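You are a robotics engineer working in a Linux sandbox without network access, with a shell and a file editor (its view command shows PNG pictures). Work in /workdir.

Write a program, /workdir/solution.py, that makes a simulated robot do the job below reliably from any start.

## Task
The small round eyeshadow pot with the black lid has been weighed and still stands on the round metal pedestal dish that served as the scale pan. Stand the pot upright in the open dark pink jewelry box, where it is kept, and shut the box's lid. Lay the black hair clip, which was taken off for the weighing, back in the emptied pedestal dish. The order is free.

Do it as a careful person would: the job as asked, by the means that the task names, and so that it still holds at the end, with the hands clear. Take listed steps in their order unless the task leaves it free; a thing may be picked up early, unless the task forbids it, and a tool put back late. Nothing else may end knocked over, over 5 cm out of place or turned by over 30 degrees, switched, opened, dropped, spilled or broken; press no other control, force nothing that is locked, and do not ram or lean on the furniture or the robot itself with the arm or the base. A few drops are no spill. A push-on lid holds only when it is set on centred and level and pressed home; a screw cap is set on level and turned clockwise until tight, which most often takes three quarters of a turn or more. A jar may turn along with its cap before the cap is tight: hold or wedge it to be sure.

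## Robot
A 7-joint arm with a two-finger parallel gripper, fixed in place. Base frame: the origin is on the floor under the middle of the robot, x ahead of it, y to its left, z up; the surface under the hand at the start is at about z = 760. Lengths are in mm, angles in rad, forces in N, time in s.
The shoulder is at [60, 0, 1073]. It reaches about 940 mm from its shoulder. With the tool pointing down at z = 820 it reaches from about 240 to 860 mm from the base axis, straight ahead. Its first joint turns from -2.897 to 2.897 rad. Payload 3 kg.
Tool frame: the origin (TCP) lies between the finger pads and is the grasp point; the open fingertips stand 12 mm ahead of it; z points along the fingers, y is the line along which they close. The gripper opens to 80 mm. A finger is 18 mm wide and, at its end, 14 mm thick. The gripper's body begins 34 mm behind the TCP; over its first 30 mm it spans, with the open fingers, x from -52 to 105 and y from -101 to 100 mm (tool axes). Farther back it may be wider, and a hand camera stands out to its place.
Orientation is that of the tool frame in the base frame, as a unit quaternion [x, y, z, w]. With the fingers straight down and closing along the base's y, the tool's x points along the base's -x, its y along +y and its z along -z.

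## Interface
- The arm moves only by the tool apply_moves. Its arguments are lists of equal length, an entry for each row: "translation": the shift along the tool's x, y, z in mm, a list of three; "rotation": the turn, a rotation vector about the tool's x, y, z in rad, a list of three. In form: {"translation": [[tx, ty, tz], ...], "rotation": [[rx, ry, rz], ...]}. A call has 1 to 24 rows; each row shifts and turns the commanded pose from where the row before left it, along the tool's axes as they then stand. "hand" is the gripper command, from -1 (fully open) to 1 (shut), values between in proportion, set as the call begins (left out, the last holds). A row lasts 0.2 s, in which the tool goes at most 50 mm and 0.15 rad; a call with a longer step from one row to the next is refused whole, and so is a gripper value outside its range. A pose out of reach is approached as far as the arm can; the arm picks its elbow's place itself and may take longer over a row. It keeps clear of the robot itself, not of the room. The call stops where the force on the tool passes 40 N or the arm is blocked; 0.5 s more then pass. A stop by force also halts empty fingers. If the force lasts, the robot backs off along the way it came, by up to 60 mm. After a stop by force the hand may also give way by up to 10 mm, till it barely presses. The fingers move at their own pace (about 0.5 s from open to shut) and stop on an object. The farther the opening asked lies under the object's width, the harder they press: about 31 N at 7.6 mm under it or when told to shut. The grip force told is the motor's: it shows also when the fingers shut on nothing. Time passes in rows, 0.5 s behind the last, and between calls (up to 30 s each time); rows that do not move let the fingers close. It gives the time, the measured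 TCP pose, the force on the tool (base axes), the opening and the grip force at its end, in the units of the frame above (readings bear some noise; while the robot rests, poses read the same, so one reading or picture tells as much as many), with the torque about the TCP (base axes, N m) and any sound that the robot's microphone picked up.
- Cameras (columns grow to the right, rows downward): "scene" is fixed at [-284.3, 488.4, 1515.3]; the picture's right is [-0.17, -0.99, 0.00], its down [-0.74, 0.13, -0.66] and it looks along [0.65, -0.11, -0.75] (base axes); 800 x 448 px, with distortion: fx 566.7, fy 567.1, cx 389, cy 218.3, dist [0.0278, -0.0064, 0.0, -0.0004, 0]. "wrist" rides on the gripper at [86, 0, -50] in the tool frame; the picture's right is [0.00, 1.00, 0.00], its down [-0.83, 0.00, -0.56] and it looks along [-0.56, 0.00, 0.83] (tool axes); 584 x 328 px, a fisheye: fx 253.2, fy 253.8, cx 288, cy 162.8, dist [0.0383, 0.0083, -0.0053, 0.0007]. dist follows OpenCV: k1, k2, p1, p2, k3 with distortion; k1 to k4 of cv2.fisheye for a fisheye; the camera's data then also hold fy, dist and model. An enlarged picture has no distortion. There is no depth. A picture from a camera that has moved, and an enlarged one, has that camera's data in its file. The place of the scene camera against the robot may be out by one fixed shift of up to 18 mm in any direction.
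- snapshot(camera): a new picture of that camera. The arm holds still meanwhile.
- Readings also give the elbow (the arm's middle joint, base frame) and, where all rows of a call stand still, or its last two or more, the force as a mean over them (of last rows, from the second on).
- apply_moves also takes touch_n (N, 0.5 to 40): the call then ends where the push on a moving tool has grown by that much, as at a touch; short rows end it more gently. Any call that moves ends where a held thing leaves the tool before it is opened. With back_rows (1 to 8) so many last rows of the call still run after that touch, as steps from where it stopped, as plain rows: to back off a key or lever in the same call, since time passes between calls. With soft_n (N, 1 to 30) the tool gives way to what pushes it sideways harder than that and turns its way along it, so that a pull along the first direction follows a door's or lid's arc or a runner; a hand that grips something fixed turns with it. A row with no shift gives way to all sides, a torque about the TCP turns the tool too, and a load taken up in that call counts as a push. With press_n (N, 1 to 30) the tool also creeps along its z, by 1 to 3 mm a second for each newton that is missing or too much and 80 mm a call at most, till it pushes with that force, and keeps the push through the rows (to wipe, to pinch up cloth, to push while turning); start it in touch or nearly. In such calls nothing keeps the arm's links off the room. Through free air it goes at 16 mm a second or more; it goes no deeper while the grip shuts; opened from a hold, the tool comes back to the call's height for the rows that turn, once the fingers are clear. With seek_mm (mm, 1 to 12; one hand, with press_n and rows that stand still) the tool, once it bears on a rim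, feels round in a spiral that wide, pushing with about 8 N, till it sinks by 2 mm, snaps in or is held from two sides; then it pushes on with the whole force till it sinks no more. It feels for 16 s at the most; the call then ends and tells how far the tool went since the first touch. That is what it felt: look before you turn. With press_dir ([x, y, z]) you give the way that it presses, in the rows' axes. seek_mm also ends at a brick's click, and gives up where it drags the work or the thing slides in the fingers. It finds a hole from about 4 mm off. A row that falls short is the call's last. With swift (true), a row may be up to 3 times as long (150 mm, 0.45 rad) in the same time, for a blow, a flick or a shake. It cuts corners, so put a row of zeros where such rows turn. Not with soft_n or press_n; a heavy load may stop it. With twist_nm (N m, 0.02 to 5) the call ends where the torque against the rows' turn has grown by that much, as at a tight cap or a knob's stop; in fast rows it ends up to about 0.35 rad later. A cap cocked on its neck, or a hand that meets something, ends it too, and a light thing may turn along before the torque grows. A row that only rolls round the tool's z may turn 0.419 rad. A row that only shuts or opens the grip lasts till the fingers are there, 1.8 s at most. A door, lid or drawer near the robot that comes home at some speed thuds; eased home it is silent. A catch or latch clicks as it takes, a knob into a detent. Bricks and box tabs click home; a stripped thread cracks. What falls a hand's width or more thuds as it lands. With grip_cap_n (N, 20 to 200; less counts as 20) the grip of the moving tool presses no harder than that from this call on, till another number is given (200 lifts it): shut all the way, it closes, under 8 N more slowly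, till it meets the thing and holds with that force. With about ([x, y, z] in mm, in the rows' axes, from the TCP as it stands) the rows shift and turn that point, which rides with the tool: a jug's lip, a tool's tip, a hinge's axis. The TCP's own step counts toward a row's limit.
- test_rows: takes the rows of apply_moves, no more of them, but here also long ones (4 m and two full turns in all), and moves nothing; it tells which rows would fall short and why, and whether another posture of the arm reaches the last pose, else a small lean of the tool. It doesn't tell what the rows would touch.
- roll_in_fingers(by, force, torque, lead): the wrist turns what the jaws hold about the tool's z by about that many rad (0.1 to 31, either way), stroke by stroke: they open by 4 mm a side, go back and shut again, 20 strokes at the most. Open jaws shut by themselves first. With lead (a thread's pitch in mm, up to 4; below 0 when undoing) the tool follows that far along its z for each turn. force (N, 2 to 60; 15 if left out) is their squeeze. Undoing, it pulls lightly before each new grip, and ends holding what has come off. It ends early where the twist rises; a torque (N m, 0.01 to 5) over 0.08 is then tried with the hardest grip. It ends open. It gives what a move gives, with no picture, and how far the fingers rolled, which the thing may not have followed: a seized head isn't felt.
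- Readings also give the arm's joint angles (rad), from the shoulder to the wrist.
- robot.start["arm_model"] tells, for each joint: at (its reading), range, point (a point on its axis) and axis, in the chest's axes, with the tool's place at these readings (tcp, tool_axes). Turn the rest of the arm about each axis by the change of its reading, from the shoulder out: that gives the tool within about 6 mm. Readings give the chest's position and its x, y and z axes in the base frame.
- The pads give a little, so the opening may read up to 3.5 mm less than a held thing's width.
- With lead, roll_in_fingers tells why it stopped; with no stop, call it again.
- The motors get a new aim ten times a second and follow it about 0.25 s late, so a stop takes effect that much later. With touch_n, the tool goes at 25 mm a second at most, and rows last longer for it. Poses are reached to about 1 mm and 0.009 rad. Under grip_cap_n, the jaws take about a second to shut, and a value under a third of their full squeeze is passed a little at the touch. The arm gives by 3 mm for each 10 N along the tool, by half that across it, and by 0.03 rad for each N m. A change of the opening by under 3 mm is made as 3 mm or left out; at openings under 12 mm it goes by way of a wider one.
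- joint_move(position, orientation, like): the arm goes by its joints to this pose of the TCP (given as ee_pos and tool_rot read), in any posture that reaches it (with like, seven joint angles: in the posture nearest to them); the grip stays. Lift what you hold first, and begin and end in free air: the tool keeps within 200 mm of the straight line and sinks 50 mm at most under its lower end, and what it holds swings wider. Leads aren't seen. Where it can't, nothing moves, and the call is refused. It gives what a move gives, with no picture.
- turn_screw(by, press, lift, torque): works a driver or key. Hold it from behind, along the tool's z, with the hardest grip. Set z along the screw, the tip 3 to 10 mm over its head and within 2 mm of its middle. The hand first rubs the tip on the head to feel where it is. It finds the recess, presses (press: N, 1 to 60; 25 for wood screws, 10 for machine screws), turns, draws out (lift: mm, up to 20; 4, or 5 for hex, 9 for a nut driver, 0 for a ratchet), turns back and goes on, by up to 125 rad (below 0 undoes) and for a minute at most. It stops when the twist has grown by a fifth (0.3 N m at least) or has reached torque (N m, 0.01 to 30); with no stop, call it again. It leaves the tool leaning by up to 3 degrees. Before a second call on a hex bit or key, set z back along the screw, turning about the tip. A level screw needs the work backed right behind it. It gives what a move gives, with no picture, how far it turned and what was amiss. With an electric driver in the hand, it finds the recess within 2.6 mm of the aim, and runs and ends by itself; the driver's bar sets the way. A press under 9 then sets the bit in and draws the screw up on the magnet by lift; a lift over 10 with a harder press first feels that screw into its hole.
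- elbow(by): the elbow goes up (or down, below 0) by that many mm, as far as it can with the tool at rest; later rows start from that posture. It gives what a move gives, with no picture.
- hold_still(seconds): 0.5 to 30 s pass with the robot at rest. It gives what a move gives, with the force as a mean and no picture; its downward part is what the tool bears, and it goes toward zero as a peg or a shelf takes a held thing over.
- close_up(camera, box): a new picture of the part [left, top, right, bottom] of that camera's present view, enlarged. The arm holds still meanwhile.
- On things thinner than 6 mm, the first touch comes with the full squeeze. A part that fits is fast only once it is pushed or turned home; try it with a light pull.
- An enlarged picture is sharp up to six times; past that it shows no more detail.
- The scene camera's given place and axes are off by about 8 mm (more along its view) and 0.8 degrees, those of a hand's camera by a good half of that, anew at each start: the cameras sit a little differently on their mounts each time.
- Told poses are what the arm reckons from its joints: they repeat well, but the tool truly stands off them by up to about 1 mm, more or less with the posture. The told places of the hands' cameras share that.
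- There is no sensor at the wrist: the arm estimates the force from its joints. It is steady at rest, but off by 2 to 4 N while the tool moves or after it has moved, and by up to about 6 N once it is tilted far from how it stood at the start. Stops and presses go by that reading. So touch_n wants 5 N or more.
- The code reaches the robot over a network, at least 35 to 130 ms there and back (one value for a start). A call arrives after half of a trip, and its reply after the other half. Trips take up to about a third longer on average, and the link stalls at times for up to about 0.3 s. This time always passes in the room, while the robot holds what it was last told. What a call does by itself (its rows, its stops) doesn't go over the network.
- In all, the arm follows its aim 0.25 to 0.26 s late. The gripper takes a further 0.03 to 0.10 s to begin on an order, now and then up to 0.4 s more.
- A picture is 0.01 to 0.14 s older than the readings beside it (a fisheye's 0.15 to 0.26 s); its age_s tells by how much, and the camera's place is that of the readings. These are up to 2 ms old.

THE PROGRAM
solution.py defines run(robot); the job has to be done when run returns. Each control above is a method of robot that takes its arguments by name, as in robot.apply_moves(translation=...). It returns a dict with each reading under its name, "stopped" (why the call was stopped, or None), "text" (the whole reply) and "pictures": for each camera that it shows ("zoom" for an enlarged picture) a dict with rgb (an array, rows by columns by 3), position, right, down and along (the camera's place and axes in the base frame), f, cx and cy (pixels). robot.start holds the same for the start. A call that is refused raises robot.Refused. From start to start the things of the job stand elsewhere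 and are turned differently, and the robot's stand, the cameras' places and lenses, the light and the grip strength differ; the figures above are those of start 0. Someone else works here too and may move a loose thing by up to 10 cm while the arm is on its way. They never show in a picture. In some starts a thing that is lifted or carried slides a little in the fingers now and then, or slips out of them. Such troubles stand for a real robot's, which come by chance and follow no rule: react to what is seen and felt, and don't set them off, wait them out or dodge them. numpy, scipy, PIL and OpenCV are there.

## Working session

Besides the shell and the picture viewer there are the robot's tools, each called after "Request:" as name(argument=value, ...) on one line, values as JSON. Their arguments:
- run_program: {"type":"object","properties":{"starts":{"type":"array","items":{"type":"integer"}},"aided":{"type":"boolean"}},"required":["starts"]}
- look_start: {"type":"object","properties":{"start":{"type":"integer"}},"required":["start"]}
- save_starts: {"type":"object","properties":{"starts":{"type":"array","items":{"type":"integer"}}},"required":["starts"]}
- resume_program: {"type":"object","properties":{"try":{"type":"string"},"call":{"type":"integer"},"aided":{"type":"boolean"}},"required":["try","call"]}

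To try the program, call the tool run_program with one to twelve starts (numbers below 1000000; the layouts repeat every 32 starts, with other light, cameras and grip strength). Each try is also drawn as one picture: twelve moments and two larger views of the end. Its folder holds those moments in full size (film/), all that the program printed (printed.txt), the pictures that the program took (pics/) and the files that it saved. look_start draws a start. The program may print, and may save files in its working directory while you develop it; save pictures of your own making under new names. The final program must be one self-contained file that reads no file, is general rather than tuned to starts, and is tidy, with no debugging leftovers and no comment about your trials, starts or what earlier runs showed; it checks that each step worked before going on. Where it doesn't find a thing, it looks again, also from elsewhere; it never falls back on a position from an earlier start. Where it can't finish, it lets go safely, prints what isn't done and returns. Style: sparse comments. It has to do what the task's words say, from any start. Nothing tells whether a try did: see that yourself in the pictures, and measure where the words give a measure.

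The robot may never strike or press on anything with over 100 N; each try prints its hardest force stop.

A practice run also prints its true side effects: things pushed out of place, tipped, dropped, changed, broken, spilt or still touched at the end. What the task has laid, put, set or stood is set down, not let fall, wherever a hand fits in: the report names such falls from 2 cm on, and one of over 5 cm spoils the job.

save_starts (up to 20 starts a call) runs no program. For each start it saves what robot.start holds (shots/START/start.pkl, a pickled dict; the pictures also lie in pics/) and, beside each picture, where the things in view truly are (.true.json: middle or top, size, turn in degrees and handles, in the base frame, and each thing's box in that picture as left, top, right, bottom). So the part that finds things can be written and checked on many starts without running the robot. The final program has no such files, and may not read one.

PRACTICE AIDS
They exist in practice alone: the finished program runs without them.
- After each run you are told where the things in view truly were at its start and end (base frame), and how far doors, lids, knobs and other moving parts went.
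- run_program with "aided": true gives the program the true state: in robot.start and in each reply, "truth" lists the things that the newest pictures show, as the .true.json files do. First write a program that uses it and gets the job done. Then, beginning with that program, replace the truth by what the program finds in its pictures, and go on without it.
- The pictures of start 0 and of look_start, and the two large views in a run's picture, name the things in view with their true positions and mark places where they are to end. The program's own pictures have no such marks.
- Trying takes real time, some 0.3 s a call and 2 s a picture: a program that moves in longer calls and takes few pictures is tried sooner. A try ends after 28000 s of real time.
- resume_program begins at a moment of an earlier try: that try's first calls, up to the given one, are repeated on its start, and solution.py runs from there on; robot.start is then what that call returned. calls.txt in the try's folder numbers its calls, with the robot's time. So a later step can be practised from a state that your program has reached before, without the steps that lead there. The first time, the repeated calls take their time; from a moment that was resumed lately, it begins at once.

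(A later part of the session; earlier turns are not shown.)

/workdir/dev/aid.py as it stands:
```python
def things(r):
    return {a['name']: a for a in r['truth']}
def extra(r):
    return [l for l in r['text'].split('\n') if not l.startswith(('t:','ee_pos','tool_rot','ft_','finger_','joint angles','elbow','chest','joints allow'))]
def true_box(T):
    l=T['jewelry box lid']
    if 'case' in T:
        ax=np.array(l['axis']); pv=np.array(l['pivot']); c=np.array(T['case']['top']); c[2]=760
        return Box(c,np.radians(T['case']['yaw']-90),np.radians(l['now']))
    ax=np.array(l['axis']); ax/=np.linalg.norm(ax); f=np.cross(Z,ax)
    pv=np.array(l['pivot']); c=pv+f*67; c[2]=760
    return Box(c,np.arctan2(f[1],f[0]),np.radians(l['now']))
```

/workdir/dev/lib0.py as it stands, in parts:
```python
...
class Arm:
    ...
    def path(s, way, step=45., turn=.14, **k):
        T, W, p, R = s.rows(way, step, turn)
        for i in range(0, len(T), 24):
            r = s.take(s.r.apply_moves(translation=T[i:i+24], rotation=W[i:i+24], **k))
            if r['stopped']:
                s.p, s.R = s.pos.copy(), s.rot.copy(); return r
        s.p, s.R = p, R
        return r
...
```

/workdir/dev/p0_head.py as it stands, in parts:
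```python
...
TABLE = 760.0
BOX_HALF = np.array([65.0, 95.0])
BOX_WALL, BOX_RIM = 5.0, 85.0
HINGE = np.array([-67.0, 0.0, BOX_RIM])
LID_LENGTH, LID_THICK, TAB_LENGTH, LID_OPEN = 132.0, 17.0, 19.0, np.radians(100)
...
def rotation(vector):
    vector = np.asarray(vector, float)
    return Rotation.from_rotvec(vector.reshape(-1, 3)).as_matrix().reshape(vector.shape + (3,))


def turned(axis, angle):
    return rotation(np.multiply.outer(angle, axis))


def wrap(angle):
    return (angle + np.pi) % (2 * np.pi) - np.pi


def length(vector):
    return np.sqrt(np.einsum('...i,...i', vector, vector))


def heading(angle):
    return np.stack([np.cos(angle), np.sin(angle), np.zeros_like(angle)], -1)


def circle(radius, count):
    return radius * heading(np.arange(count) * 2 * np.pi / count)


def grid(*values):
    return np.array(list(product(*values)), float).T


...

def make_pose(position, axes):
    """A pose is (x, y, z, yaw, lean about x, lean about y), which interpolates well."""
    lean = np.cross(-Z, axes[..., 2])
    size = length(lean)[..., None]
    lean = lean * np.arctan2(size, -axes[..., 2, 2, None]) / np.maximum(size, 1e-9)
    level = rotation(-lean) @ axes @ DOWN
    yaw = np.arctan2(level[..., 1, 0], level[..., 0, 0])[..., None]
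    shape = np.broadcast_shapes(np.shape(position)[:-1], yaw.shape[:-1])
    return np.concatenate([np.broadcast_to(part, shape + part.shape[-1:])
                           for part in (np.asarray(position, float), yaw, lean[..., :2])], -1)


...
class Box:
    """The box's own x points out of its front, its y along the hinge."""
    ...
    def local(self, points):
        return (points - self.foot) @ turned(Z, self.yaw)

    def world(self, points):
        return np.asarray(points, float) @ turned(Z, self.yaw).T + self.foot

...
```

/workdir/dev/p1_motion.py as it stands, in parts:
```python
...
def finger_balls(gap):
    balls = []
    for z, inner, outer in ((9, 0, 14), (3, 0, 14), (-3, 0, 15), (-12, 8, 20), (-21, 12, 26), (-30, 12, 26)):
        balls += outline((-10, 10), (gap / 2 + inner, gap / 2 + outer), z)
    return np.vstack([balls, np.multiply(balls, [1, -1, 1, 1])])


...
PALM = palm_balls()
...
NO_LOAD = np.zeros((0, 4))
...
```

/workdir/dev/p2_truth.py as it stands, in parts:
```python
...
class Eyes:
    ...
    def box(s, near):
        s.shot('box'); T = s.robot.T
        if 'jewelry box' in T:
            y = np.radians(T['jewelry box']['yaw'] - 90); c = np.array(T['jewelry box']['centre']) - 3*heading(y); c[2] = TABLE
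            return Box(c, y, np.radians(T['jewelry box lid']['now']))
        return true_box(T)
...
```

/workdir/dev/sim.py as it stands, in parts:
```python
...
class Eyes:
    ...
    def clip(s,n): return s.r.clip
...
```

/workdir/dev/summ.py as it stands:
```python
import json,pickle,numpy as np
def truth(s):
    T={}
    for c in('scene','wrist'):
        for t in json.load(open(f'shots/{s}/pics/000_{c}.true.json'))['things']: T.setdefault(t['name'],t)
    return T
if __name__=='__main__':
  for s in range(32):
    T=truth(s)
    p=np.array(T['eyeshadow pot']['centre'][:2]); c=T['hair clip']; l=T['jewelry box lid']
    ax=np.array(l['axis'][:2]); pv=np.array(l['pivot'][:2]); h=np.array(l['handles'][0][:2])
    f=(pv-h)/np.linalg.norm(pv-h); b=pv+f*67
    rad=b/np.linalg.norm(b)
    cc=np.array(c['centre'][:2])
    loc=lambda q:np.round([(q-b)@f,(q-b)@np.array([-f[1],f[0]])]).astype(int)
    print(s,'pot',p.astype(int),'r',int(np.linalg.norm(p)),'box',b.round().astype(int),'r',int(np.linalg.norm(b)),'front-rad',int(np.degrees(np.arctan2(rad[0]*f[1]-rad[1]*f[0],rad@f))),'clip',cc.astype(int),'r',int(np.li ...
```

```bash
cd /workdir && cat > dev/p2a_view.py <<'E'
# ---------------------------------------------------------------- pictures

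class View:
    """A picture with its camera; mount corrects the camera's place (mm) and turn in its own axes."""

    def __init__(self, picture, hidden=NO_LOAD, mount=np.zeros(6)):
        self.picture, self.rgb = picture, np.asarray(picture['rgb'], np.float32)
        self.focal = np.array([picture['f'], picture.get('fy') or picture['f']])
        self.middle = np.array([picture['cx'], picture['cy']])
        self.size = np.array(self.rgb.shape[1::-1])
        self.fisheye = picture.get('model') == 'fisheye'
        self.dist = np.array(picture.get('dist') or np.zeros(5), float)
        self.remount(mount)
        clear = np.ones(self.rgb.shape[:2], np.uint8)
        for ball in hidden:
            away = length(ball[:3] - self.position)
            if (ball[:3] - self.position) @ self.axes[:, 2] > 0.4 * away:
                spot, edge = self.project([ball[:3], ball[:3] + (ball[3] + 4) * self.axes[:, 0]])
                cv2.circle(clear, spot.round().astype(int).tolist(), int(length(edge - spot)), 0, -1)
        if self.fisheye:
            pixels = np.indices(clear.shape)[::-1].transpose(1, 2, 0)
            clear[length(pixels - (self.size - 1) / 2) > 0.48 * self.size[0]] = 0
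        self.clear = clear

    def remount(self, mount):
        told = np.column_stack([self.picture[name] for name in ('right', 'down', 'along')])
        self.position, self.axes = self.picture['position'] + told @ mount[:3], told @ rotation(mount[3:])

    def bend(self, radius):
        """From the tangent (or, for a fisheye, the angle) off the axis to the picture's radius."""
        terms = self.dist[:4] if self.fisheye else self.dist[[0, 1, 4]]
        return radius * np.polyval([*terms[::-1], 1], radius ** 2)

    def project(self, points):
        p = (np.asarray(points) - self.position) @ self.axes
        across = length(p[..., :2]) + 1e-9
        angle = np.minimum(np.arctan2(across, p[..., 2]), 1.5 if self.fisheye else 1.0)
        radius = self.bend(angle if self.fisheye else np.tan(angle))
        return self.middle + self.focal * p[..., :2] * (radius / across)[..., None]

    def rays(self, pixels):
        flat = (np.asarray(pixels, float) - self.middle) / self.focal
        radius = bent = length(flat) + 1e-9
        for _ in range(8):
            radius = radius * bent / self.bend(radius)
        angle = radius if self.fisheye else np.arctan(radius)
        own = np.concatenate([flat * (np.sin(angle) / bent)[..., None], np.cos(angle)[..., None]], -1)
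        return own @ self.axes.T

    def on_level(self, pixels, z):
        rays = self.rays(pixels)
        return self.position + rays * ((z - self.position[2]) / np.minimum(rays[..., 2], -1e-3))[..., None]

    def sample(self, points):
        """The log colours at a table of points, and which of these are in plain sight."""
        pixels = self.project(points).astype(np.float32)
        colours = cv2.remap(self.rgb, pixels, None, cv2.INTER_LINEAR, borderMode=cv2.BORDER_REPLICATE)
        return np.log(colours + 8), cv2.remap(self.clear, pixels, None, cv2.INTER_NEAREST) > 0


def level_grid(centre, half, cell):
    steps = np.arange(-round(half / cell), round(half / cell) + 1) * cell
    return centre + steps[None, :, None] * X + steps[:, None, None] * Y


def ray_gap(origin, rays, low, high):
    """How far rays pass outside a block (below zero: through it)."""
    half, offset = np.subtract(high, low) / 2, origin - np.add(high, low) / 2
    normals = np.cross(rays[:, None], np.eye(3))
    normals /= length(normals)[..., None] + 1e-9
    gaps = (np.abs(normals @ offset) - np.abs(normals) @ half).max(1)
    return np.where(rays @ offset < 0, gaps, 200.0)


def box_gaps(box, origin, rays):
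    origin, rays, lid = box.local(origin), rays @ turned(Z, box.yaw), turned(Y, -box.lid)
    return (ray_gap(origin, rays, [*-BOX_HALF, 0], [*BOX_HALF, BOX_RIM]),
            ray_gap((origin - HINGE) @ lid, rays @ lid, [0, -BOX_HALF[1], 0], [LID_LENGTH, BOX_HALF[1], LID_THICK]))


E
cat > dev/data.py <<'E'
import sys,glob,pickle,time,os; sys.path.insert(0,'/workdir/dev')
os.environ['OMP_NUM_THREADS']='1'
exec(''.join(open('/workdir/dev/'+f).read() for f in ('p0_head.py','p1_motion.py','aid.py','p2a_view.py')))
for f in ('p2b_find.py',):
    if os.path.exists('/workdir/dev/'+f): exec(open('/workdir/dev/'+f).read())
from summ import truth
def hidden(pos,axes,gap,load=NO_LOAD):
    b=np.vstack([PALM[PALM[:,2]>-60][:,:],finger_balls(gap),load]); b=b[b[:,0]<40]
    return np.column_stack([pos+b[:,:3]@axes.T,b[:,3]])
def starts(ns):
    for n in ns:
        s=pickle.load(open(f'/workdir/shots/{n}/start.pkl','rb')); T=truth(n)
        h=hidden(np.array(s['ee_pos']),Rotation.from_quat(s['tool_rot']).as_matrix(),80)
        yield n,View(s['pictures']['scene']),View(s['pictures']['wrist'],h),T,s
def shots(pat):
    for f in sorted(glob.glob('/workdir/runs/'+pat)):
        d=pickle.load(open(f,'rb')); h=hidden(d['pos'],d['axes'],d['gap'],d['load'])
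        yield f.split('start')[-1][:-4],[View(p,h) for p in d['pics']],d['T'],d
def box_of(T):
    if 'jewelry box' in T:
        y=np.radians(T['jewelry box']['yaw']-90); c=np.array(T['jewelry box']['centre'])-3*heading(y); c[2]=TABLE
        return Box(c,y,np.radians(T['jewelry box lid']['now']))
    return true_box(T)
def sheet(ims,cols,out='/workdir/dev/g.png',h=None):
    ims=[np.clip(i,0,255).astype(np.uint8) for i in ims]; ims=[i if i.ndim==3 else np.dstack([i]*3) for i in ims]
    if h: ims=[cv2.resize(i,(int(i.shape[1]*h/i.shape[0]),h),interpolation=cv2.INTER_AREA) for i in ims]
    rows=[np.hstack(ims[i:i+cols]) for i in range(0,len(ims),cols)]; W=max(r.shape[1] for r in rows)
    cv2.imwrite(out,np.vstack([np.pad(r,((0,0),(0,W-r.shape[1]),(0,0))) for r in rows])[...,::-1])
E
cat > dev/t_col.py <<'E'
from data import *
H=np.zeros((4,200,200))
def add(v,T,er):
    px=np.indices(v.clear.shape)[::-1].transpose(1,2,0)[::2,::2].reshape(-1,2); R=v.rays(px)
    b,l=box_gaps(box_of(T),v.position,R); ok=v.clear[px[:,1],px[:,0]]>0
    c=np.log(cv2.blur(v.rgb,(3,3))[px[:,1],px[:,0]]+8); rg=c[:,0]-c[:,1]; bg=c[:,2]-c[:,1]
    z=v.on_level(px,760); near=length(z-box_of(T).foot)<350
    for k,m in enumerate(((b<-er)&(l>er),(l<-er)&(b>er),(np.minimum(b,l)>er)&near,(np.minimum(b,l)>er)&~near)):
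        H[k]+=np.histogram2d(bg[m&ok],rg[m&ok],200,[[-1.5,1.5],[-.5,2.5]])[0]
for n,sc,wr,T,s in starts(range(32)):
    add(sc,T,25); add(wr,T,8)
    def seen(v,P): 
        return int(v.sample(P[None].astype(float))[1].mean()*9.99)
    d=np.array([*T['eyeshadow pot']['centre'][:2],853.])+circle(66,16); b=box_of(T).world(grid((-65,0,65),(-95,0,95),(0,85)).T)
    print(n,np.round(s['ee_pos']).astype(int),'dish',seen(sc,d),seen(wr,d),'box',seen(sc,b),seen(wr,b),end=' | ' if n%3<2 else '\n')
for n,v,T,d in shots('01[34]*/v*box.pkl'): add(v[0],T,8)
ims=[]
for k in range(4):
    im=np.dstack([np.log1p(H[k])*26]*3); im=cv2.resize(im,(400,400),interpolation=0)
    for x in np.arange(-.5,2.6,.5): im[:,min(399,int((x+.5)/3*400)),0]=255 if x==0 else 110
    for x in np.arange(-1.5,1.6,.5): im[min(399,int((x+1.5)/3*400)),:,0]=255 if x==0 else 110
    ims.append(im)
sheet(ims,4)
E
cd dev && python3 t_col.py
```

```text
Traceback (most recent call last):
  File "/workdir/dev/t_col.py", line 10, in <module>
    for n,sc,wr,T,s in starts(range(32)):
                       ~~~~~~^^^^^^^^^^^
  File "/workdir/dev/data.py", line 12, in starts
    s=pickle.load(open(f'/workdir/shots/{n}/start.pkl','rb')); T=truth(n)
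                                                                 ~~~~~^^^
  File "/workdir/dev/summ.py", line 5, in truth
    for t in json.load(open(f'shots/{s}/pics/000_{c}.true.json'))['things']: T.setdefault(t['name'],t)
                       ~~~~^^^^^^^^^^^^^^^^^^^^^^^^^^^^^^^^^^^^^
FileNotFoundError: [Errno 2] No such file or directory: 'shots/0/pics/000_scene.true.json'
```

View /workdir/dev/g.png

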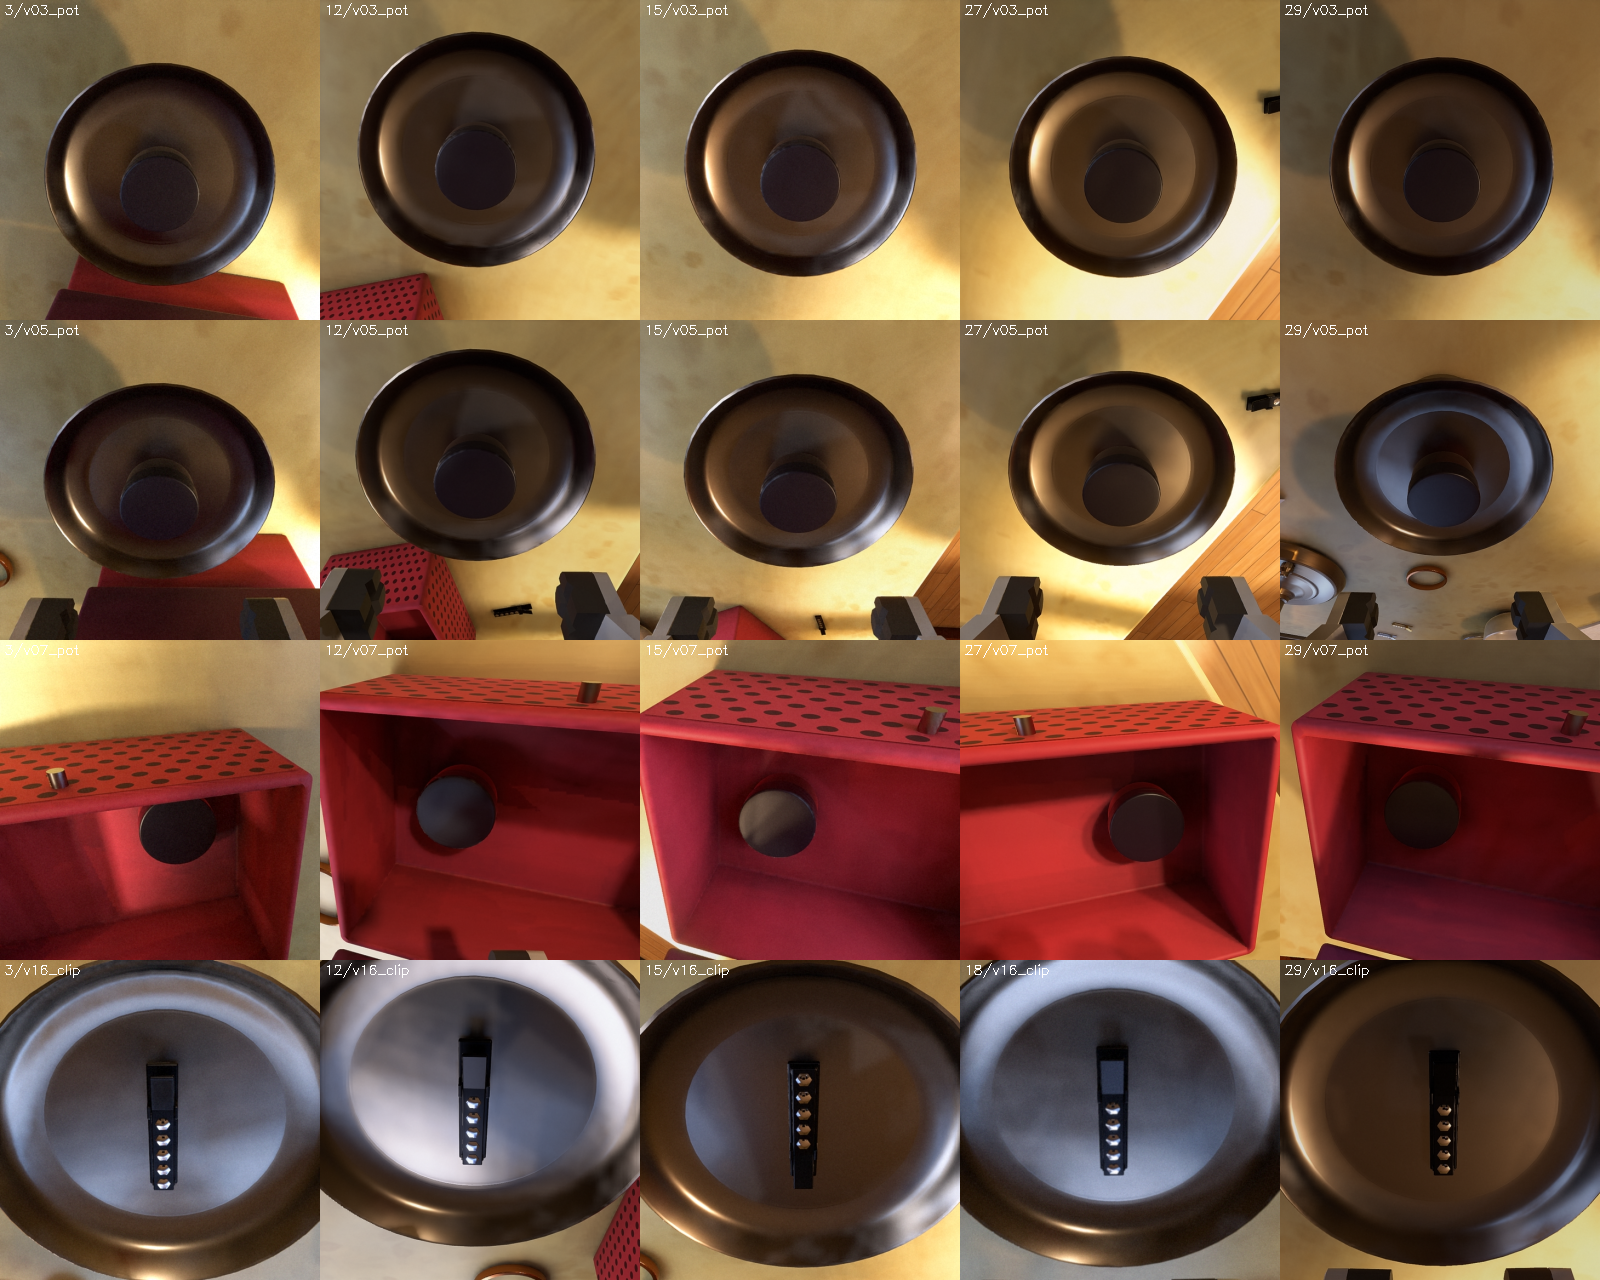

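Request:
save_starts(starts=[32,33,34,35,36,37,38,39,40,41,42,43,44,45,46,47,48,49,50,51])

```text
shots/32: start.pkl, pics/000_scene.true.json, pics/000_wrist.true.json
shots/33: start.pkl, pics/000_scene.true.json, pics/000_wrist.true.json
shots/34: start.pkl, pics/000_scene.true.json, pics/000_wrist.true.json
shots/35: start.pkl, pics/000_scene.true.json, pics/000_wrist.true.json
shots/36: start.pkl, pics/000_scene.true.json, pics/000_wrist.true.json
shots/37: start.pkl, pics/000_scene.true.json, pics/000_wrist.true.json
shots/38: start.pkl, pics/000_scene.true.json, pics/000_wrist.true.json
shots/39: start.pkl, pics/000_scene.true.json, pics/000_wrist.true.json
shots/40: start.pkl, pics/000_scene.true.json, pics/000_wrist.true.json
shots/41: start.pkl, pics/000_scene.true.json, pics/000_wrist.true.json
shots/42: start.pkl, pics/000_scene.true.json, pics/000_wrist.true.json
shots/43: start.pkl, pics/000_scene.true.json, pics/000_wrist.true.json
shots/44: start.pkl, pics/000_scene.true.json, pics/000_wrist.true.json
shots/45: start.pkl, pics/000_scene.true.json, pics/000_wrist.true.json
shots/46: start.pkl, pics/000_scene.true.json, pics/000_wrist.true.json
shots/47: start.pkl, pics/000_scene.true.json, pics/000_wrist.true.json
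shots/48: start.pkl, pics/000_scene.true.json, pics/000_wrist.true.json
shots/49: start.pkl, pics/000_scene.true.json, pics/000_wrist.true.json
shots/50: start.pkl, pics/000_scene.true.json, pics/000_wrist.true.json
shots/51: start.pkl, pics/000_scene.true.json, pics/000_wrist.true.json
```

```bash
cd /workdir/dev && sed -i "s#open(f'shots#open(f'/workdir/shots#" summ.py && python3 t_col.py
```

```text
Traceback (most recent call last):
  File "/workdir/dev/t_col.py", line 10, in <module>
    for n,sc,wr,T,s in starts(range(32)):
                       ~~~~~~^^^^^^^^^^^
  File "/workdir/dev/data.py", line 14, in starts
    yield n,View(s['pictures']['scene']),View(s['pictures']['wrist'],h),T,s
            ~~~~^^^^^^^^^^^^^^^^^^^^^^^^
  File "<string>", line 433, in __init__
ValueError: The truth value of an array with more than one element is ambiguous. Use a.any() or a.all()
```

```bash
cd /workdir/dev && python3 - <<'E'
import pickle
s=pickle.load(open('/workdir/shots/0/start.pkl','rb'))
for c,p in s['pictures'].items(): print(c,{k:(type(v).__name__,v) for k,v in p.items() if k!='rgb'})
d=pickle.load(open('/workdir/runs/014_start12/v03_pot.pkl','rb')); print({k:v for k,v in d['pics'][1].items() if k!='rgb'})
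E
sed -i "s/self.dist = np.array(picture.get('dist') or np.zeros(5), float)/self.dist = np.array(picture.get('dist', np.zeros(5)), float)/; s/picture.get('fy') or picture\['f'\]/picture.get('fy', picture['f'])/" p2a_view.py && python3 t_col.py
```

```text
scene {'position': ('ndarray', array([-284.3,  488.4, 1515.3])), 'right': ('ndarray', array([-0.1685, -0.9857,  0.    ])), 'down': ('ndarray', array([-0.7372,  0.126 , -0.6638])), 'along': ('ndarray', array([ 0.6543, -0.1119, -0.7479])), 'f': ('float', 566.7), 'cx': ('float', 389.0), 'cy': ('float', 218.3), 'fy': ('float', 567.1), 'dist': ('ndarray', array([ 0.0278, -0.0064,  0.    , -0.0004,  0.    ])), 'model': ('str', 'radial'), 'age_s': ('float', 0.11)}
wrist {'position': ('ndarray', array([ 257.6,  345.2, 1178.5])), 'right': ('ndarray', array([-1.e-04,  1.e+00,  6.e-04])), 'down': ('ndarray', array([ 8.261e-01, -4.000e-04,  5.635e-01])), 'along': ('ndarray', array([ 5.635e-01,  5.000e-04, -8.261e-01])), 'f': ('float', 253.2), 'cx': ('float', 288.0), 'cy': ('float', 162.8), 'fy': ('float', 253.8), 'dist': ('ndarray', array([ 0.0383,  0.0083, -0.0053,  0.0007])), 'model': ('str', 'fisheye'), 'age_s': ('float', 0.223)}
{'position': array([ 446.7,  328.1, 1079.8]), 'right': array([-0.6431, -0.7658, -0.004 ]), 'down': array([-0.6342,  0.5297,  0.5633]), 'along': array([-0.4292,  0.3647, -0.8263]), 'f': 770.1, 'cx': 290.0, 'cy': 513.1, 'age_s': 0.195}
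0 [ 343  346 1129] dish 9 9 box 9 3 | 1 [ -70  447 1195] dish 9 9 box 9 9 | 2 [ 275  319 1212] dish 9 9 box 9 9
3 [ 458  130 1225] dish 9 9 box 9 7 | 4 [ 185  391 1131] dish 9 9 box 9 9 | 5 [ 212  518 1182] dish 9 9 box 9 4
6 [  48  493 1136] dish 9 9 box 9 9 | 7 [ 180  458 1132] dish 9 9 box 9 9 | 8 [ 220  358 1201] dish 9 9 box 9 6
9 [ 313  332 1162] dish 9 9 box 9 9 | 10 [ 222  432 1189] dish 9 9 box 9 3 | 11 [ 400   93 1223] dish 9 9 box 9 9
12 [ 331  245 1164] dish 9 9 box 9 7 | 13 [ 373  313 1141] dish 9 9 box 9 0 | 14 [ 131  531 1225] dish 9 9 box 9 9
15 [ 342  401 1116] dish 9 9 box 9 5 | 16 [ 105  470 1189] dish 9 9 box 9 6 | 17 [ 223  514 1211] dish 9 9 box 9 8
18 [ 451  304 1171] dish 9 9 box 9 1 | 19 [ 202  522 1224] dish 9 9 box 9 9 | 20 [ 407  114 1197] dish 9 9 box 9 9
21 [ 395  158 1222] dish 9 9 box 9 0 | 22 [ 442  138 1197] dish 9 9 box 9 9 | 23 [ 115  395 1211] dish 9 9 box 9 9
24 [ 343  299 1175] dish 9 9 box 9 9 | 25 [ 132  463 1208] dish 9 9 box 9 6 | 26 [ 440  304 1148] dish 9 9 box 9 9
27 [-158  459 1218] dish 9 9 box 9 9 | 28 [ 258  370 1164] dish 9 9 box 9 8 | 29 [  61  501 1146] dish 9 9 box 9 9
30 [ 140  410 1203] dish 9 0 box 9 9 | 31 [ -14  445 1207] dish 9 9 box 9 9 | 
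```

View /workdir/dev/g.png

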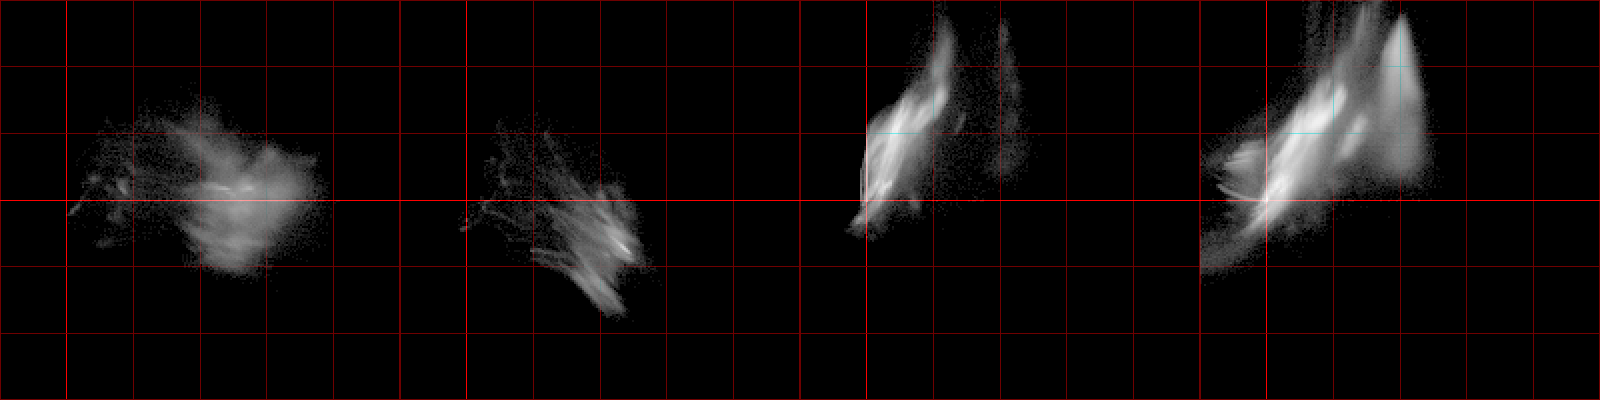

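```bash
cd /workdir/dev && cat > p2b_find.py <<'E'
# ---------------------------------------------------------------- finding the box

class PinkPatch:
    """The pink part of a picture near a place, as rays through its outline and through its area."""

    def __init__(self, view, mask, around):
        self.view, pixels = view, np.argwhere(mask)[:, ::-1]
        self.middle = pixels.mean(0)
        contours = cv2.findContours(mask.astype(np.uint8), cv2.RETR_EXTERNAL, cv2.CHAIN_APPROX_NONE)[0]
        rim = np.vstack([contour[:, 0] for contour in contours if len(contour) > 40] or [pixels[:1]])
        free = cv2.erode(view.clear, np.ones((7, 7)), borderValue=0)
        rim = rim[free[rim[:, 1], rim[:, 0]] > 0]
        self.rim = view.rays(rim[::1 + len(rim) // 300])
        near = np.argwhere(around & (view.clear > 0))[:, ::-1]
        near = near[np.random.default_rng(0).permutation(len(near))[:4000]]
        self.area, self.pink = view.rays(near), mask[near[:, 1], near[:, 0]]
        colour = np.log(view.rgb[near[:, 1], near[:, 0]] + 8)
        self.bluish = colour[:, 2] - colour[:, 0]

    def fit(self, box, scales, stiffness=0.0):
        origin, first = self.view.position, np.array([*box.foot[:2], 100 * box.yaw, 100 * box.lid])
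        blur = length(box.foot + BOX_RIM * Z - origin) / self.view.focal[0]

        def make(x):
            return Box(np.array([x[0], x[1], TABLE]), x[2] / 100, np.clip(x[3] / 100, 0, LID_OPEN))

        def misses(x, scale):
            gaps = (np.minimum(*box_gaps(make(x), origin, self.rim)) + blur) / scale
            return np.r_[gaps / np.sqrt(1 + gaps ** 2), (0.002 + stiffness) * (x - first),
                         x[3] - 100 * make(x).lid]

        x = first
        for scale in scales:
            x = optimize.least_squares(misses, x, args=(scale,), x_scale=10.0, diff_step=None,
                                       ftol=1e-3, max_nfev=25).x
        return make(x)

    def match(self, box):
        """How well the box covers the pink (up to 1), with the lid on the bluer part."""
        body, lid = box_gaps(box, self.view.position, self.area)
        inside = np.minimum(body, lid) < 0
        wrong = (self.pink & ~inside).sum() + 0.5 * (inside & ~self.pink).sum()
        lid_only, body_only = self.pink & (lid < 0) & (body > 0), self.pink & (body < 0) & (lid > 0)
        swapped = (min(lid_only.sum(), body_only.sum()) > 20
                   and self.bluish[lid_only].mean() < self.bluish[body_only].mean())
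        return 1 - wrong / max(self.pink.sum(), 1) - 0.15 * swapped

    def search(self, yaws, lids):
        foot = self.view.on_level(self.middle, TABLE + BOX_RIM) * (1, 1, 0) + TABLE * Z
        tries = []
        for yaw, lid in product(yaws, lids):
            box = Box(foot, yaw, lid)
            for _ in range(3):
                inside = np.minimum(*box_gaps(box, self.view.position, self.area)) < 0
                if inside.any():
                    seen, told = (self.area[part].mean(0) for part in (self.pink, inside))
                    drop = TABLE + BOX_RIM - self.view.position[2]
                    box.foot = box.foot + drop * (seen / min(seen[2], -0.1) - told / min(told[2], -0.1)) * (1, 1, 0)
            tries.append(box)
        tries = sorted(tries, key=self.match)[-6:]
        return max((self.fit(box, (15, 3), 0.002) for box in tries), key=self.match)


def pink_patches(view):
    colour = np.log(cv2.GaussianBlur(view.rgb, (0, 0), 0.8) + 8)
    mask = (colour @ [1, -1.9, 0.9] > 0.62) & (view.clear > 0)
    mask = cv2.morphologyEx(mask.astype(np.uint8), cv2.MORPH_OPEN, np.ones((3, 3)))
    labels, count = ndimage.label(cv2.dilate(mask, np.ones((13, 13))))
    sizes = ndimage.sum(mask, labels, range(1, count + 1))
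    for label in np.argsort(-sizes)[:3]:
        if sizes[label] > 900:
            patch = ndimage.binary_fill_holes((labels == label + 1) & (mask > 0))
            yield PinkPatch(view, patch, ndimage.distance_transform_edt(~patch) < 0.5 * np.sqrt(sizes[label]))


def find_box(view, last=None):
    """The box in this picture, or None. With a last known state it is only followed from there."""
    for patch in pink_patches(view):
        if len(patch.rim) < 40:
            continue
        if last is None:
            box = patch.search(np.radians(np.arange(0, 360, 15)), [LID_OPEN])
        else:
            box = max((patch.fit(replace(last, lid=lid), (10, 2), 0.02) for lid in (last.lid, 0.04)), key=patch.match)
        return box, patch.match(box), patch
    return None, 0, None
E
cat > t_box.py <<'E'
from data import *
def err(b,t): return np.r_[(b.foot-t.foot)[:2],np.degrees(wrap(b.yaw-t.yaw)),np.degrees(b.lid-t.lid)].round(1)
def one(a):
    n,sc,wr,T,s=a; o=f'{n} '
    for v in (sc,wr):
        t0=time.time(); b,q,p=find_box(v)
        o+=f' | {q:.2f} {err(b,box_of(T)) if b else None} {time.time()-t0:.1f}s'
    return o
from multiprocessing import Pool
np.set_printoptions(suppress=True)
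with Pool(2) as p:
    for l in p.imap(one,starts(range(52))): print(l)
E
python3 t_box.py
```

```text
0  | 0.74 [-16.1  -7.5   0.5   0. ] 0.4s | 0.98 [-9.7 -2.7  0.2  0. ] 0.3s
1  | 0.96 [10.1 27.5 -2.3  0. ] 0.4s | 0.98 [-4.8 -2.9  0.1  0. ] 0.3s
2  | 0.96 [-2.7 -5.9 -1.1  0. ] 0.4s | 0.84 [ 0.9 -4.1 -0.5  0. ] 0.4s
3  | 0.74 [-0.7 -4.1 -4.5  0. ] 0.5s | 0.85 [-19.   -8.9  -1.9   0. ] 0.4s
4  | 0.98 [10.7  3.9  0.3  0. ] 0.4s | 0.95 [8.6 5.4 0.7 0. ] 0.4s
5  | 0.97 [-8.3 34.6  0.4  0. ] 0.4s | 0.97 [-4.5 -6.6 -0.1  0. ] 0.4s
6  | 0.92 [-10.7 -31.5  -0.9   0. ] 0.4s | 0.96 [-1.4  3.4  0.1  0. ] 0.4s
7  | 0.96 [-12.6   2.5  -0.4   0. ] 0.4s | 0.98 [ 3.  -3.6 -0.2  0. ] 0.3s
8  | 0.98 [-14.5   6.7  -0.3   0. ] 0.4s | 0.76 [-0.5 -3.8  0.9  0. ] 0.3s
9  | 0.96 [  3.9 -13.7   1.6   0. ] 0.4s | 0.98 [ 2.7 -1.9  0.8  0. ] 0.3s
10  | 0.96 [ 2.5  7.7 -1.   0. ] 0.4s | 0.94 [-4.6 -8.  -0.   0. ] 0.3s
11  | 0.93 [ 1.7 -5.2  0.1  0. ] 0.4s | 0.94 [ 9.6 -1.   2.   0. ] 0.3s
12  | 0.97 [ 19.6 -13.9   1.7   0. ] 0.3s | 0.98 [-0.4  1.8 -1.7  0. ] 0.3s
13  | 0.94 [11.4  1.9 -0.5  0. ] 0.4s | 0.00 None 0.0s
14  | 0.97 [14.3 -0.3  0.4  0. ] 0.3s | 0.99 [ 1.1  5.6 -0.1  0. ] 0.3s
15  | 0.97 [ 2.3 -0.9 -0.1  0. ] 0.4s | 0.98 [-2.2 -3.2 -0.9  0. ] 0.3s
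16  | 0.96 [-15.1   1.4  -0.1   0. ] 0.4s | 0.98 [-0.5  4.7 -0.8  0. ] 0.3s
17  | 0.98 [-0.8  6.8 -0.2  0. ] 0.4s | 0.98 [-0.6  0.3 -0.7  0. ] 0.3s
18  | 0.97 [18.7  5.3 -0.1  0. ] 0.3s | 0.94 [  43.5   84.1 -148.8    0. ] 0.3s
19  | 0.92 [-10.3  11.2   0.6   0. ] 0.3s | 0.95 [ 2.8 -3.6 -0.2  0. ] 0.4s
20  | 0.72 [-9.4 17.3 -0.3  0. ] 0.4s | 0.95 [3.9 2.6 0.1 0. ] 0.4s
21  | 0.97 [14.  18.7  0.3  0. ] 0.3s | 0.00 None 0.0s
22  | 0.97 [-2.   1.1 -1.2  0. ] 0.4s | 0.96 [-1.4 -5.4 -1.1  0. ] 0.4s
23  | 0.97 [23.3  1.7 -2.1  0. ] 0.4s | 0.91 [-5.7 -4.6 -0.   0. ] 0.4s
24  | 0.95 [-10.7  13.4  -0.7   0. ] 0.4s | 0.97 [ 9.9 -6.8  0.2  0. ] 0.3s
25  | 0.98 [-0.5 14.4 -0.2  0. ] 0.4s | 0.95 [ 1.2  1.7 -0.1  0. ] 0.4s
26  | 0.94 [12.3 -7.9 -0.1  0. ] 0.4s | 0.97 [5.5 2.9 0.2 0. ] 0.4s
27  | 0.96 [ 1.1 10.6  0.5  0. ] 0.4s | 0.94 [5.9 2.5 2.6 0. ] 0.4s
28  | 0.97 [ 8.   4.5 -0.2  0. ] 0.4s | 0.96 [ 0.6  4.3 -2.   0. ] 0.3s
29  | 0.69 [-3.8 -0.9  1.2  0. ] 0.5s | 0.94 [ 0.5 -1.9 -4.   0. ] 0.4s
30  | 0.98 [15.3  3.7  0.   0. ] 0.4s | 0.94 [-5.5  4.2 -3.1  0. ] 0.3s
31  | 0.98 [-23.   -0.6  -0.3   0. ] 0.3s | 0.97 [ 4.9 -3.3  0.2  0. ] 0.3s
32  | 0.96 [-0.1 11.8 -1.4  0. ] 0.4s | 0.47 [ -7.3 -38.3   2.5   0. ] 0.4s
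33  | 0.98 [ -6.5 -16.    0.1   0. ] 0.3s | 0.98 [ 5.8  5.8 -1.4  0. ] 0.3s
34  | 0.97 [-10.5  -1.8   0.3   0. ] 0.4s | 0.94 [-1.9 -5.3 -0.3  0. ] 0.4s
35  | 0.86 [13.3  5.2 -0.1  0. ] 0.4s | 0.97 [ 6.1 -2.9  0.9  0. ] 0.3s
36  | 0.97 [43.1 -6.9  1.1  0. ] 0.4s | 0.00 None 0.0s
37  | 0.87 [-18.6  13.7   1.4   0. ] 0.5s | 0.98 [ 0.9 49.6 89.8  0. ] 0.4s
38  | 0.97 [ 7.9  9.7 -0.   0. ] 0.4s | 0.00 None 0.0s
39  | 0.98 [1.5 3.6 0.8 0. ] 0.3s | 0.98 [-2.6 11.  -0.1  0. ] 0.4s
40  | 0.96 [-4.7 17.4  0.   0. ] 0.4s | 0.91 [ 0.6 -6.4 -0.6  0. ] 0.5s
41  | 0.95 [-16.2  -0.7  -0.8   0. ] 0.4s | 0.96 [7.8 0.7 0.6 0. ] 0.4s
42  | 0.78 [-10.   -2.3  -1.6   0. ] 0.4s | 0.93 [-5.  -1.5  1.1  0. ] 0.4s
43  | 0.97 [-4.2 -8.6 -0.8  0. ] 0.4s | 0.90 [-3.4 -0.7 -0.   0. ] 0.4s
44  | 0.98 [-1.9 18.2  0.   0. ] 0.4s | 0.98 [ 9.8  2.4 -0.4  0. ] 0.3s
45  | 0.96 [-18.5  19.4   1.    0. ] 0.4s | 0.91 [-3.2  1.1 -0.9  0. ] 0.4s
46  | 0.95 [-6.8 -7.9 -1.7  0. ] 0.4s | 0.97 [ 3.6  1.4 -0.4  0. ] 0.4s
47  | 0.96 [-3.1  7.4  0.8  0. ] 0.4s | 0.97 [-1.4 -0.8  0.3  0. ] 0.4s
48  | 0.98 [14.2 19.4 -0.2  0. ] 0.4s | 0.97 [ 4.8  3.5 -1.1  0. ] 0.3s
49  | 0.96 [ 13.9 -19.2   0.8   0. ] 0.3s | 0.97 [-4.6 -2.   0.5  0. ] 0.3s
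50  | 0.97 [12.2 22.6 -0.4  0. ] 0.3s | 0.00 None 0.0s
51  | 0.95 [-1.1 -3.6  1.   0. ] 0.4s | 0.98 [-3.8 -5.2  0.1  0. ] 0.3s
```

```bash
cd /workdir/dev && cat > t_box2.py <<'E'
from data import *
def draw(v,b,p):
    px=np.indices(v.clear.shape)[::-1].transpose(1,2,0).reshape(-1,2); g=np.minimum(*box_gaps(b,v.position,v.rays(px))).reshape(v.clear.shape)
    im=v.rgb.copy(); im[v.clear==0]*=.5; m=(g<0).astype(np.uint8); im[(m-cv2.erode(m,np.ones((3,3))))>0]=(0,255,0)
    u=v.project(v.position+p.rim*100).round().astype(int); im[u[:,1],u[:,0]]=(255,255,255); im[u[:,1]+1,u[:,0]]=(255,255,255)
    return im
if __name__=='__main__':
  ims=[]
  for n,sc,wr,T,s in starts([0,20,29,42,8,32]):
    v=sc if n not in (8,32) else wr; b,q,p=find_box(v); ims.append(draw(v,b,p))
  sheet(ims,3,h=300)
  for n in (0,32,4,36,5,37):
    T=truth(n); s=pickle.load(open(f'/workdir/shots/{n}/start.pkl','rb')); print(n,s['ee_pos'],box_of(T),T['eyeshadow pot']['centre'],T.get('hair clip',{}).get('centre'),s['pictures']['scene']['position'])
E
python3 t_box2.py
```

```text
0 [343.1, 345.7, 1128.7] Box(foot=array([195.21844844, 546.12381978, 760.        ]), yaw=np.float64(-0.3839724354387525), lid=np.float64(1.7453292519943295)) [426.0, 408.0, 844.0] [319.0, 291.0, 764.0] [-284.3  488.4 1515.3]
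32 [-84.0, 477.9, 1135.9] Box(foot=array([195.21844844, 546.12381978, 760.        ]), yaw=np.float64(-0.3839724354387525), lid=np.float64(1.7453292519943295)) [426.0, 408.0, 844.0] [319.0, 291.0, 764.0] [ 419.   859.2 1555.8]
4 [185.1, 391.2, 1131.1] Box(foot=array([196., 700., 760.]), yaw=np.float64(-3.9968039870670147), lid=np.float64(1.7453292519943295)) [445.0, 431.0, 844.0] [413.0, 280.0, 764.0] [-253.8  810.4 1462.1]
36 [450.2, 197.2, 1181.2] Box(foot=array([197., 700., 760.]), yaw=np.float64(-3.9968039870670147), lid=np.float64(1.7453292519943295)) [445.0, 431.0, 844.0] [413.0, 280.0, 764.0] [-315.2  743.2 1414.3]
5 [212.4, 518.0, 1182.0] Box(foot=array([104.19455493, 603.39590653, 760.        ]), yaw=np.float64(-0.9250245035569946), lid=np.float64(1.7453292519943295)) [360.0, 417.0, 844.0] [326.0, 272.0, 764.0] [ 614.6 -255.6 1723. ]
37 [279.3, 434.6, 1167.0] Box(foot=array([104.19455493, 603.39590653, 760.        ]), yaw=np.float64(-0.9250245035569946), lid=np.float64(1.7453292519943295)) [360.0, 417.0, 844.0] [326.0, 272.0, 764.0] [ 809.7  473.8 1383.1]
```

View /workdir/dev/g.png

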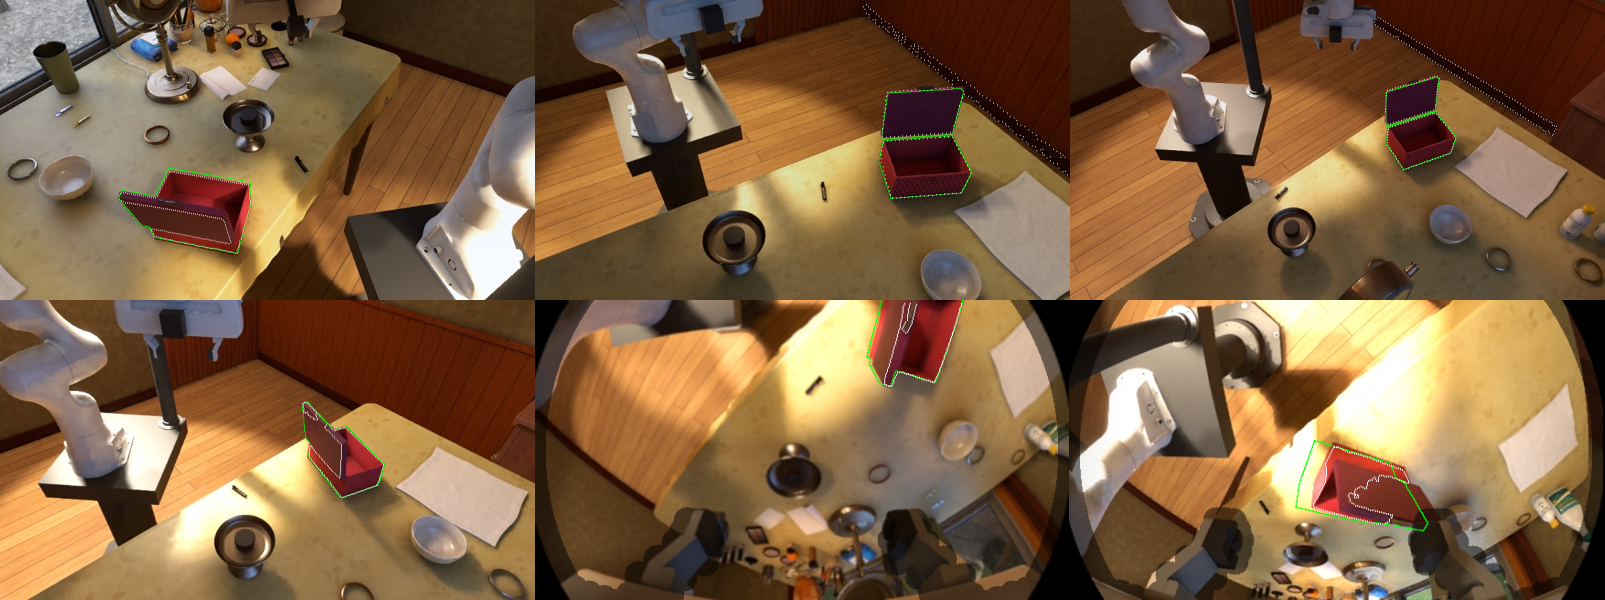

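```bash
cd /workdir/dev && cat > t_box3.py <<'E'
from data import *
ims=[]
def pm(v):
    c=np.log(cv2.GaussianBlur(v.rgb,(0,0),.8)+8); p=c@[1,-1.9,.9]
    lut=np.array([(0,0,90),(0,0,0),(90,90,90),(0,200,0),(255,255,0),(255,0,0),(255,255,255)])
    return lut[np.digitize(p,[-.1,.15,.3,.45,.62,.9])]
for n,sc,wr,T,s in starts([0,20,42,8,32,3]):
    ims.append(pm(sc if n not in (8,32,3) else wr))
for n,v,T,d in list(shots('014_start[12]*/v09_box.pkl'))[:3]+list(shots('014_start[12]*/v11_box.pkl'))[:3]: ims.append(pm(v[0]))
sheet(ims,3,h=280)
E
python3 t_box3.py
```

```text
(no output)
```

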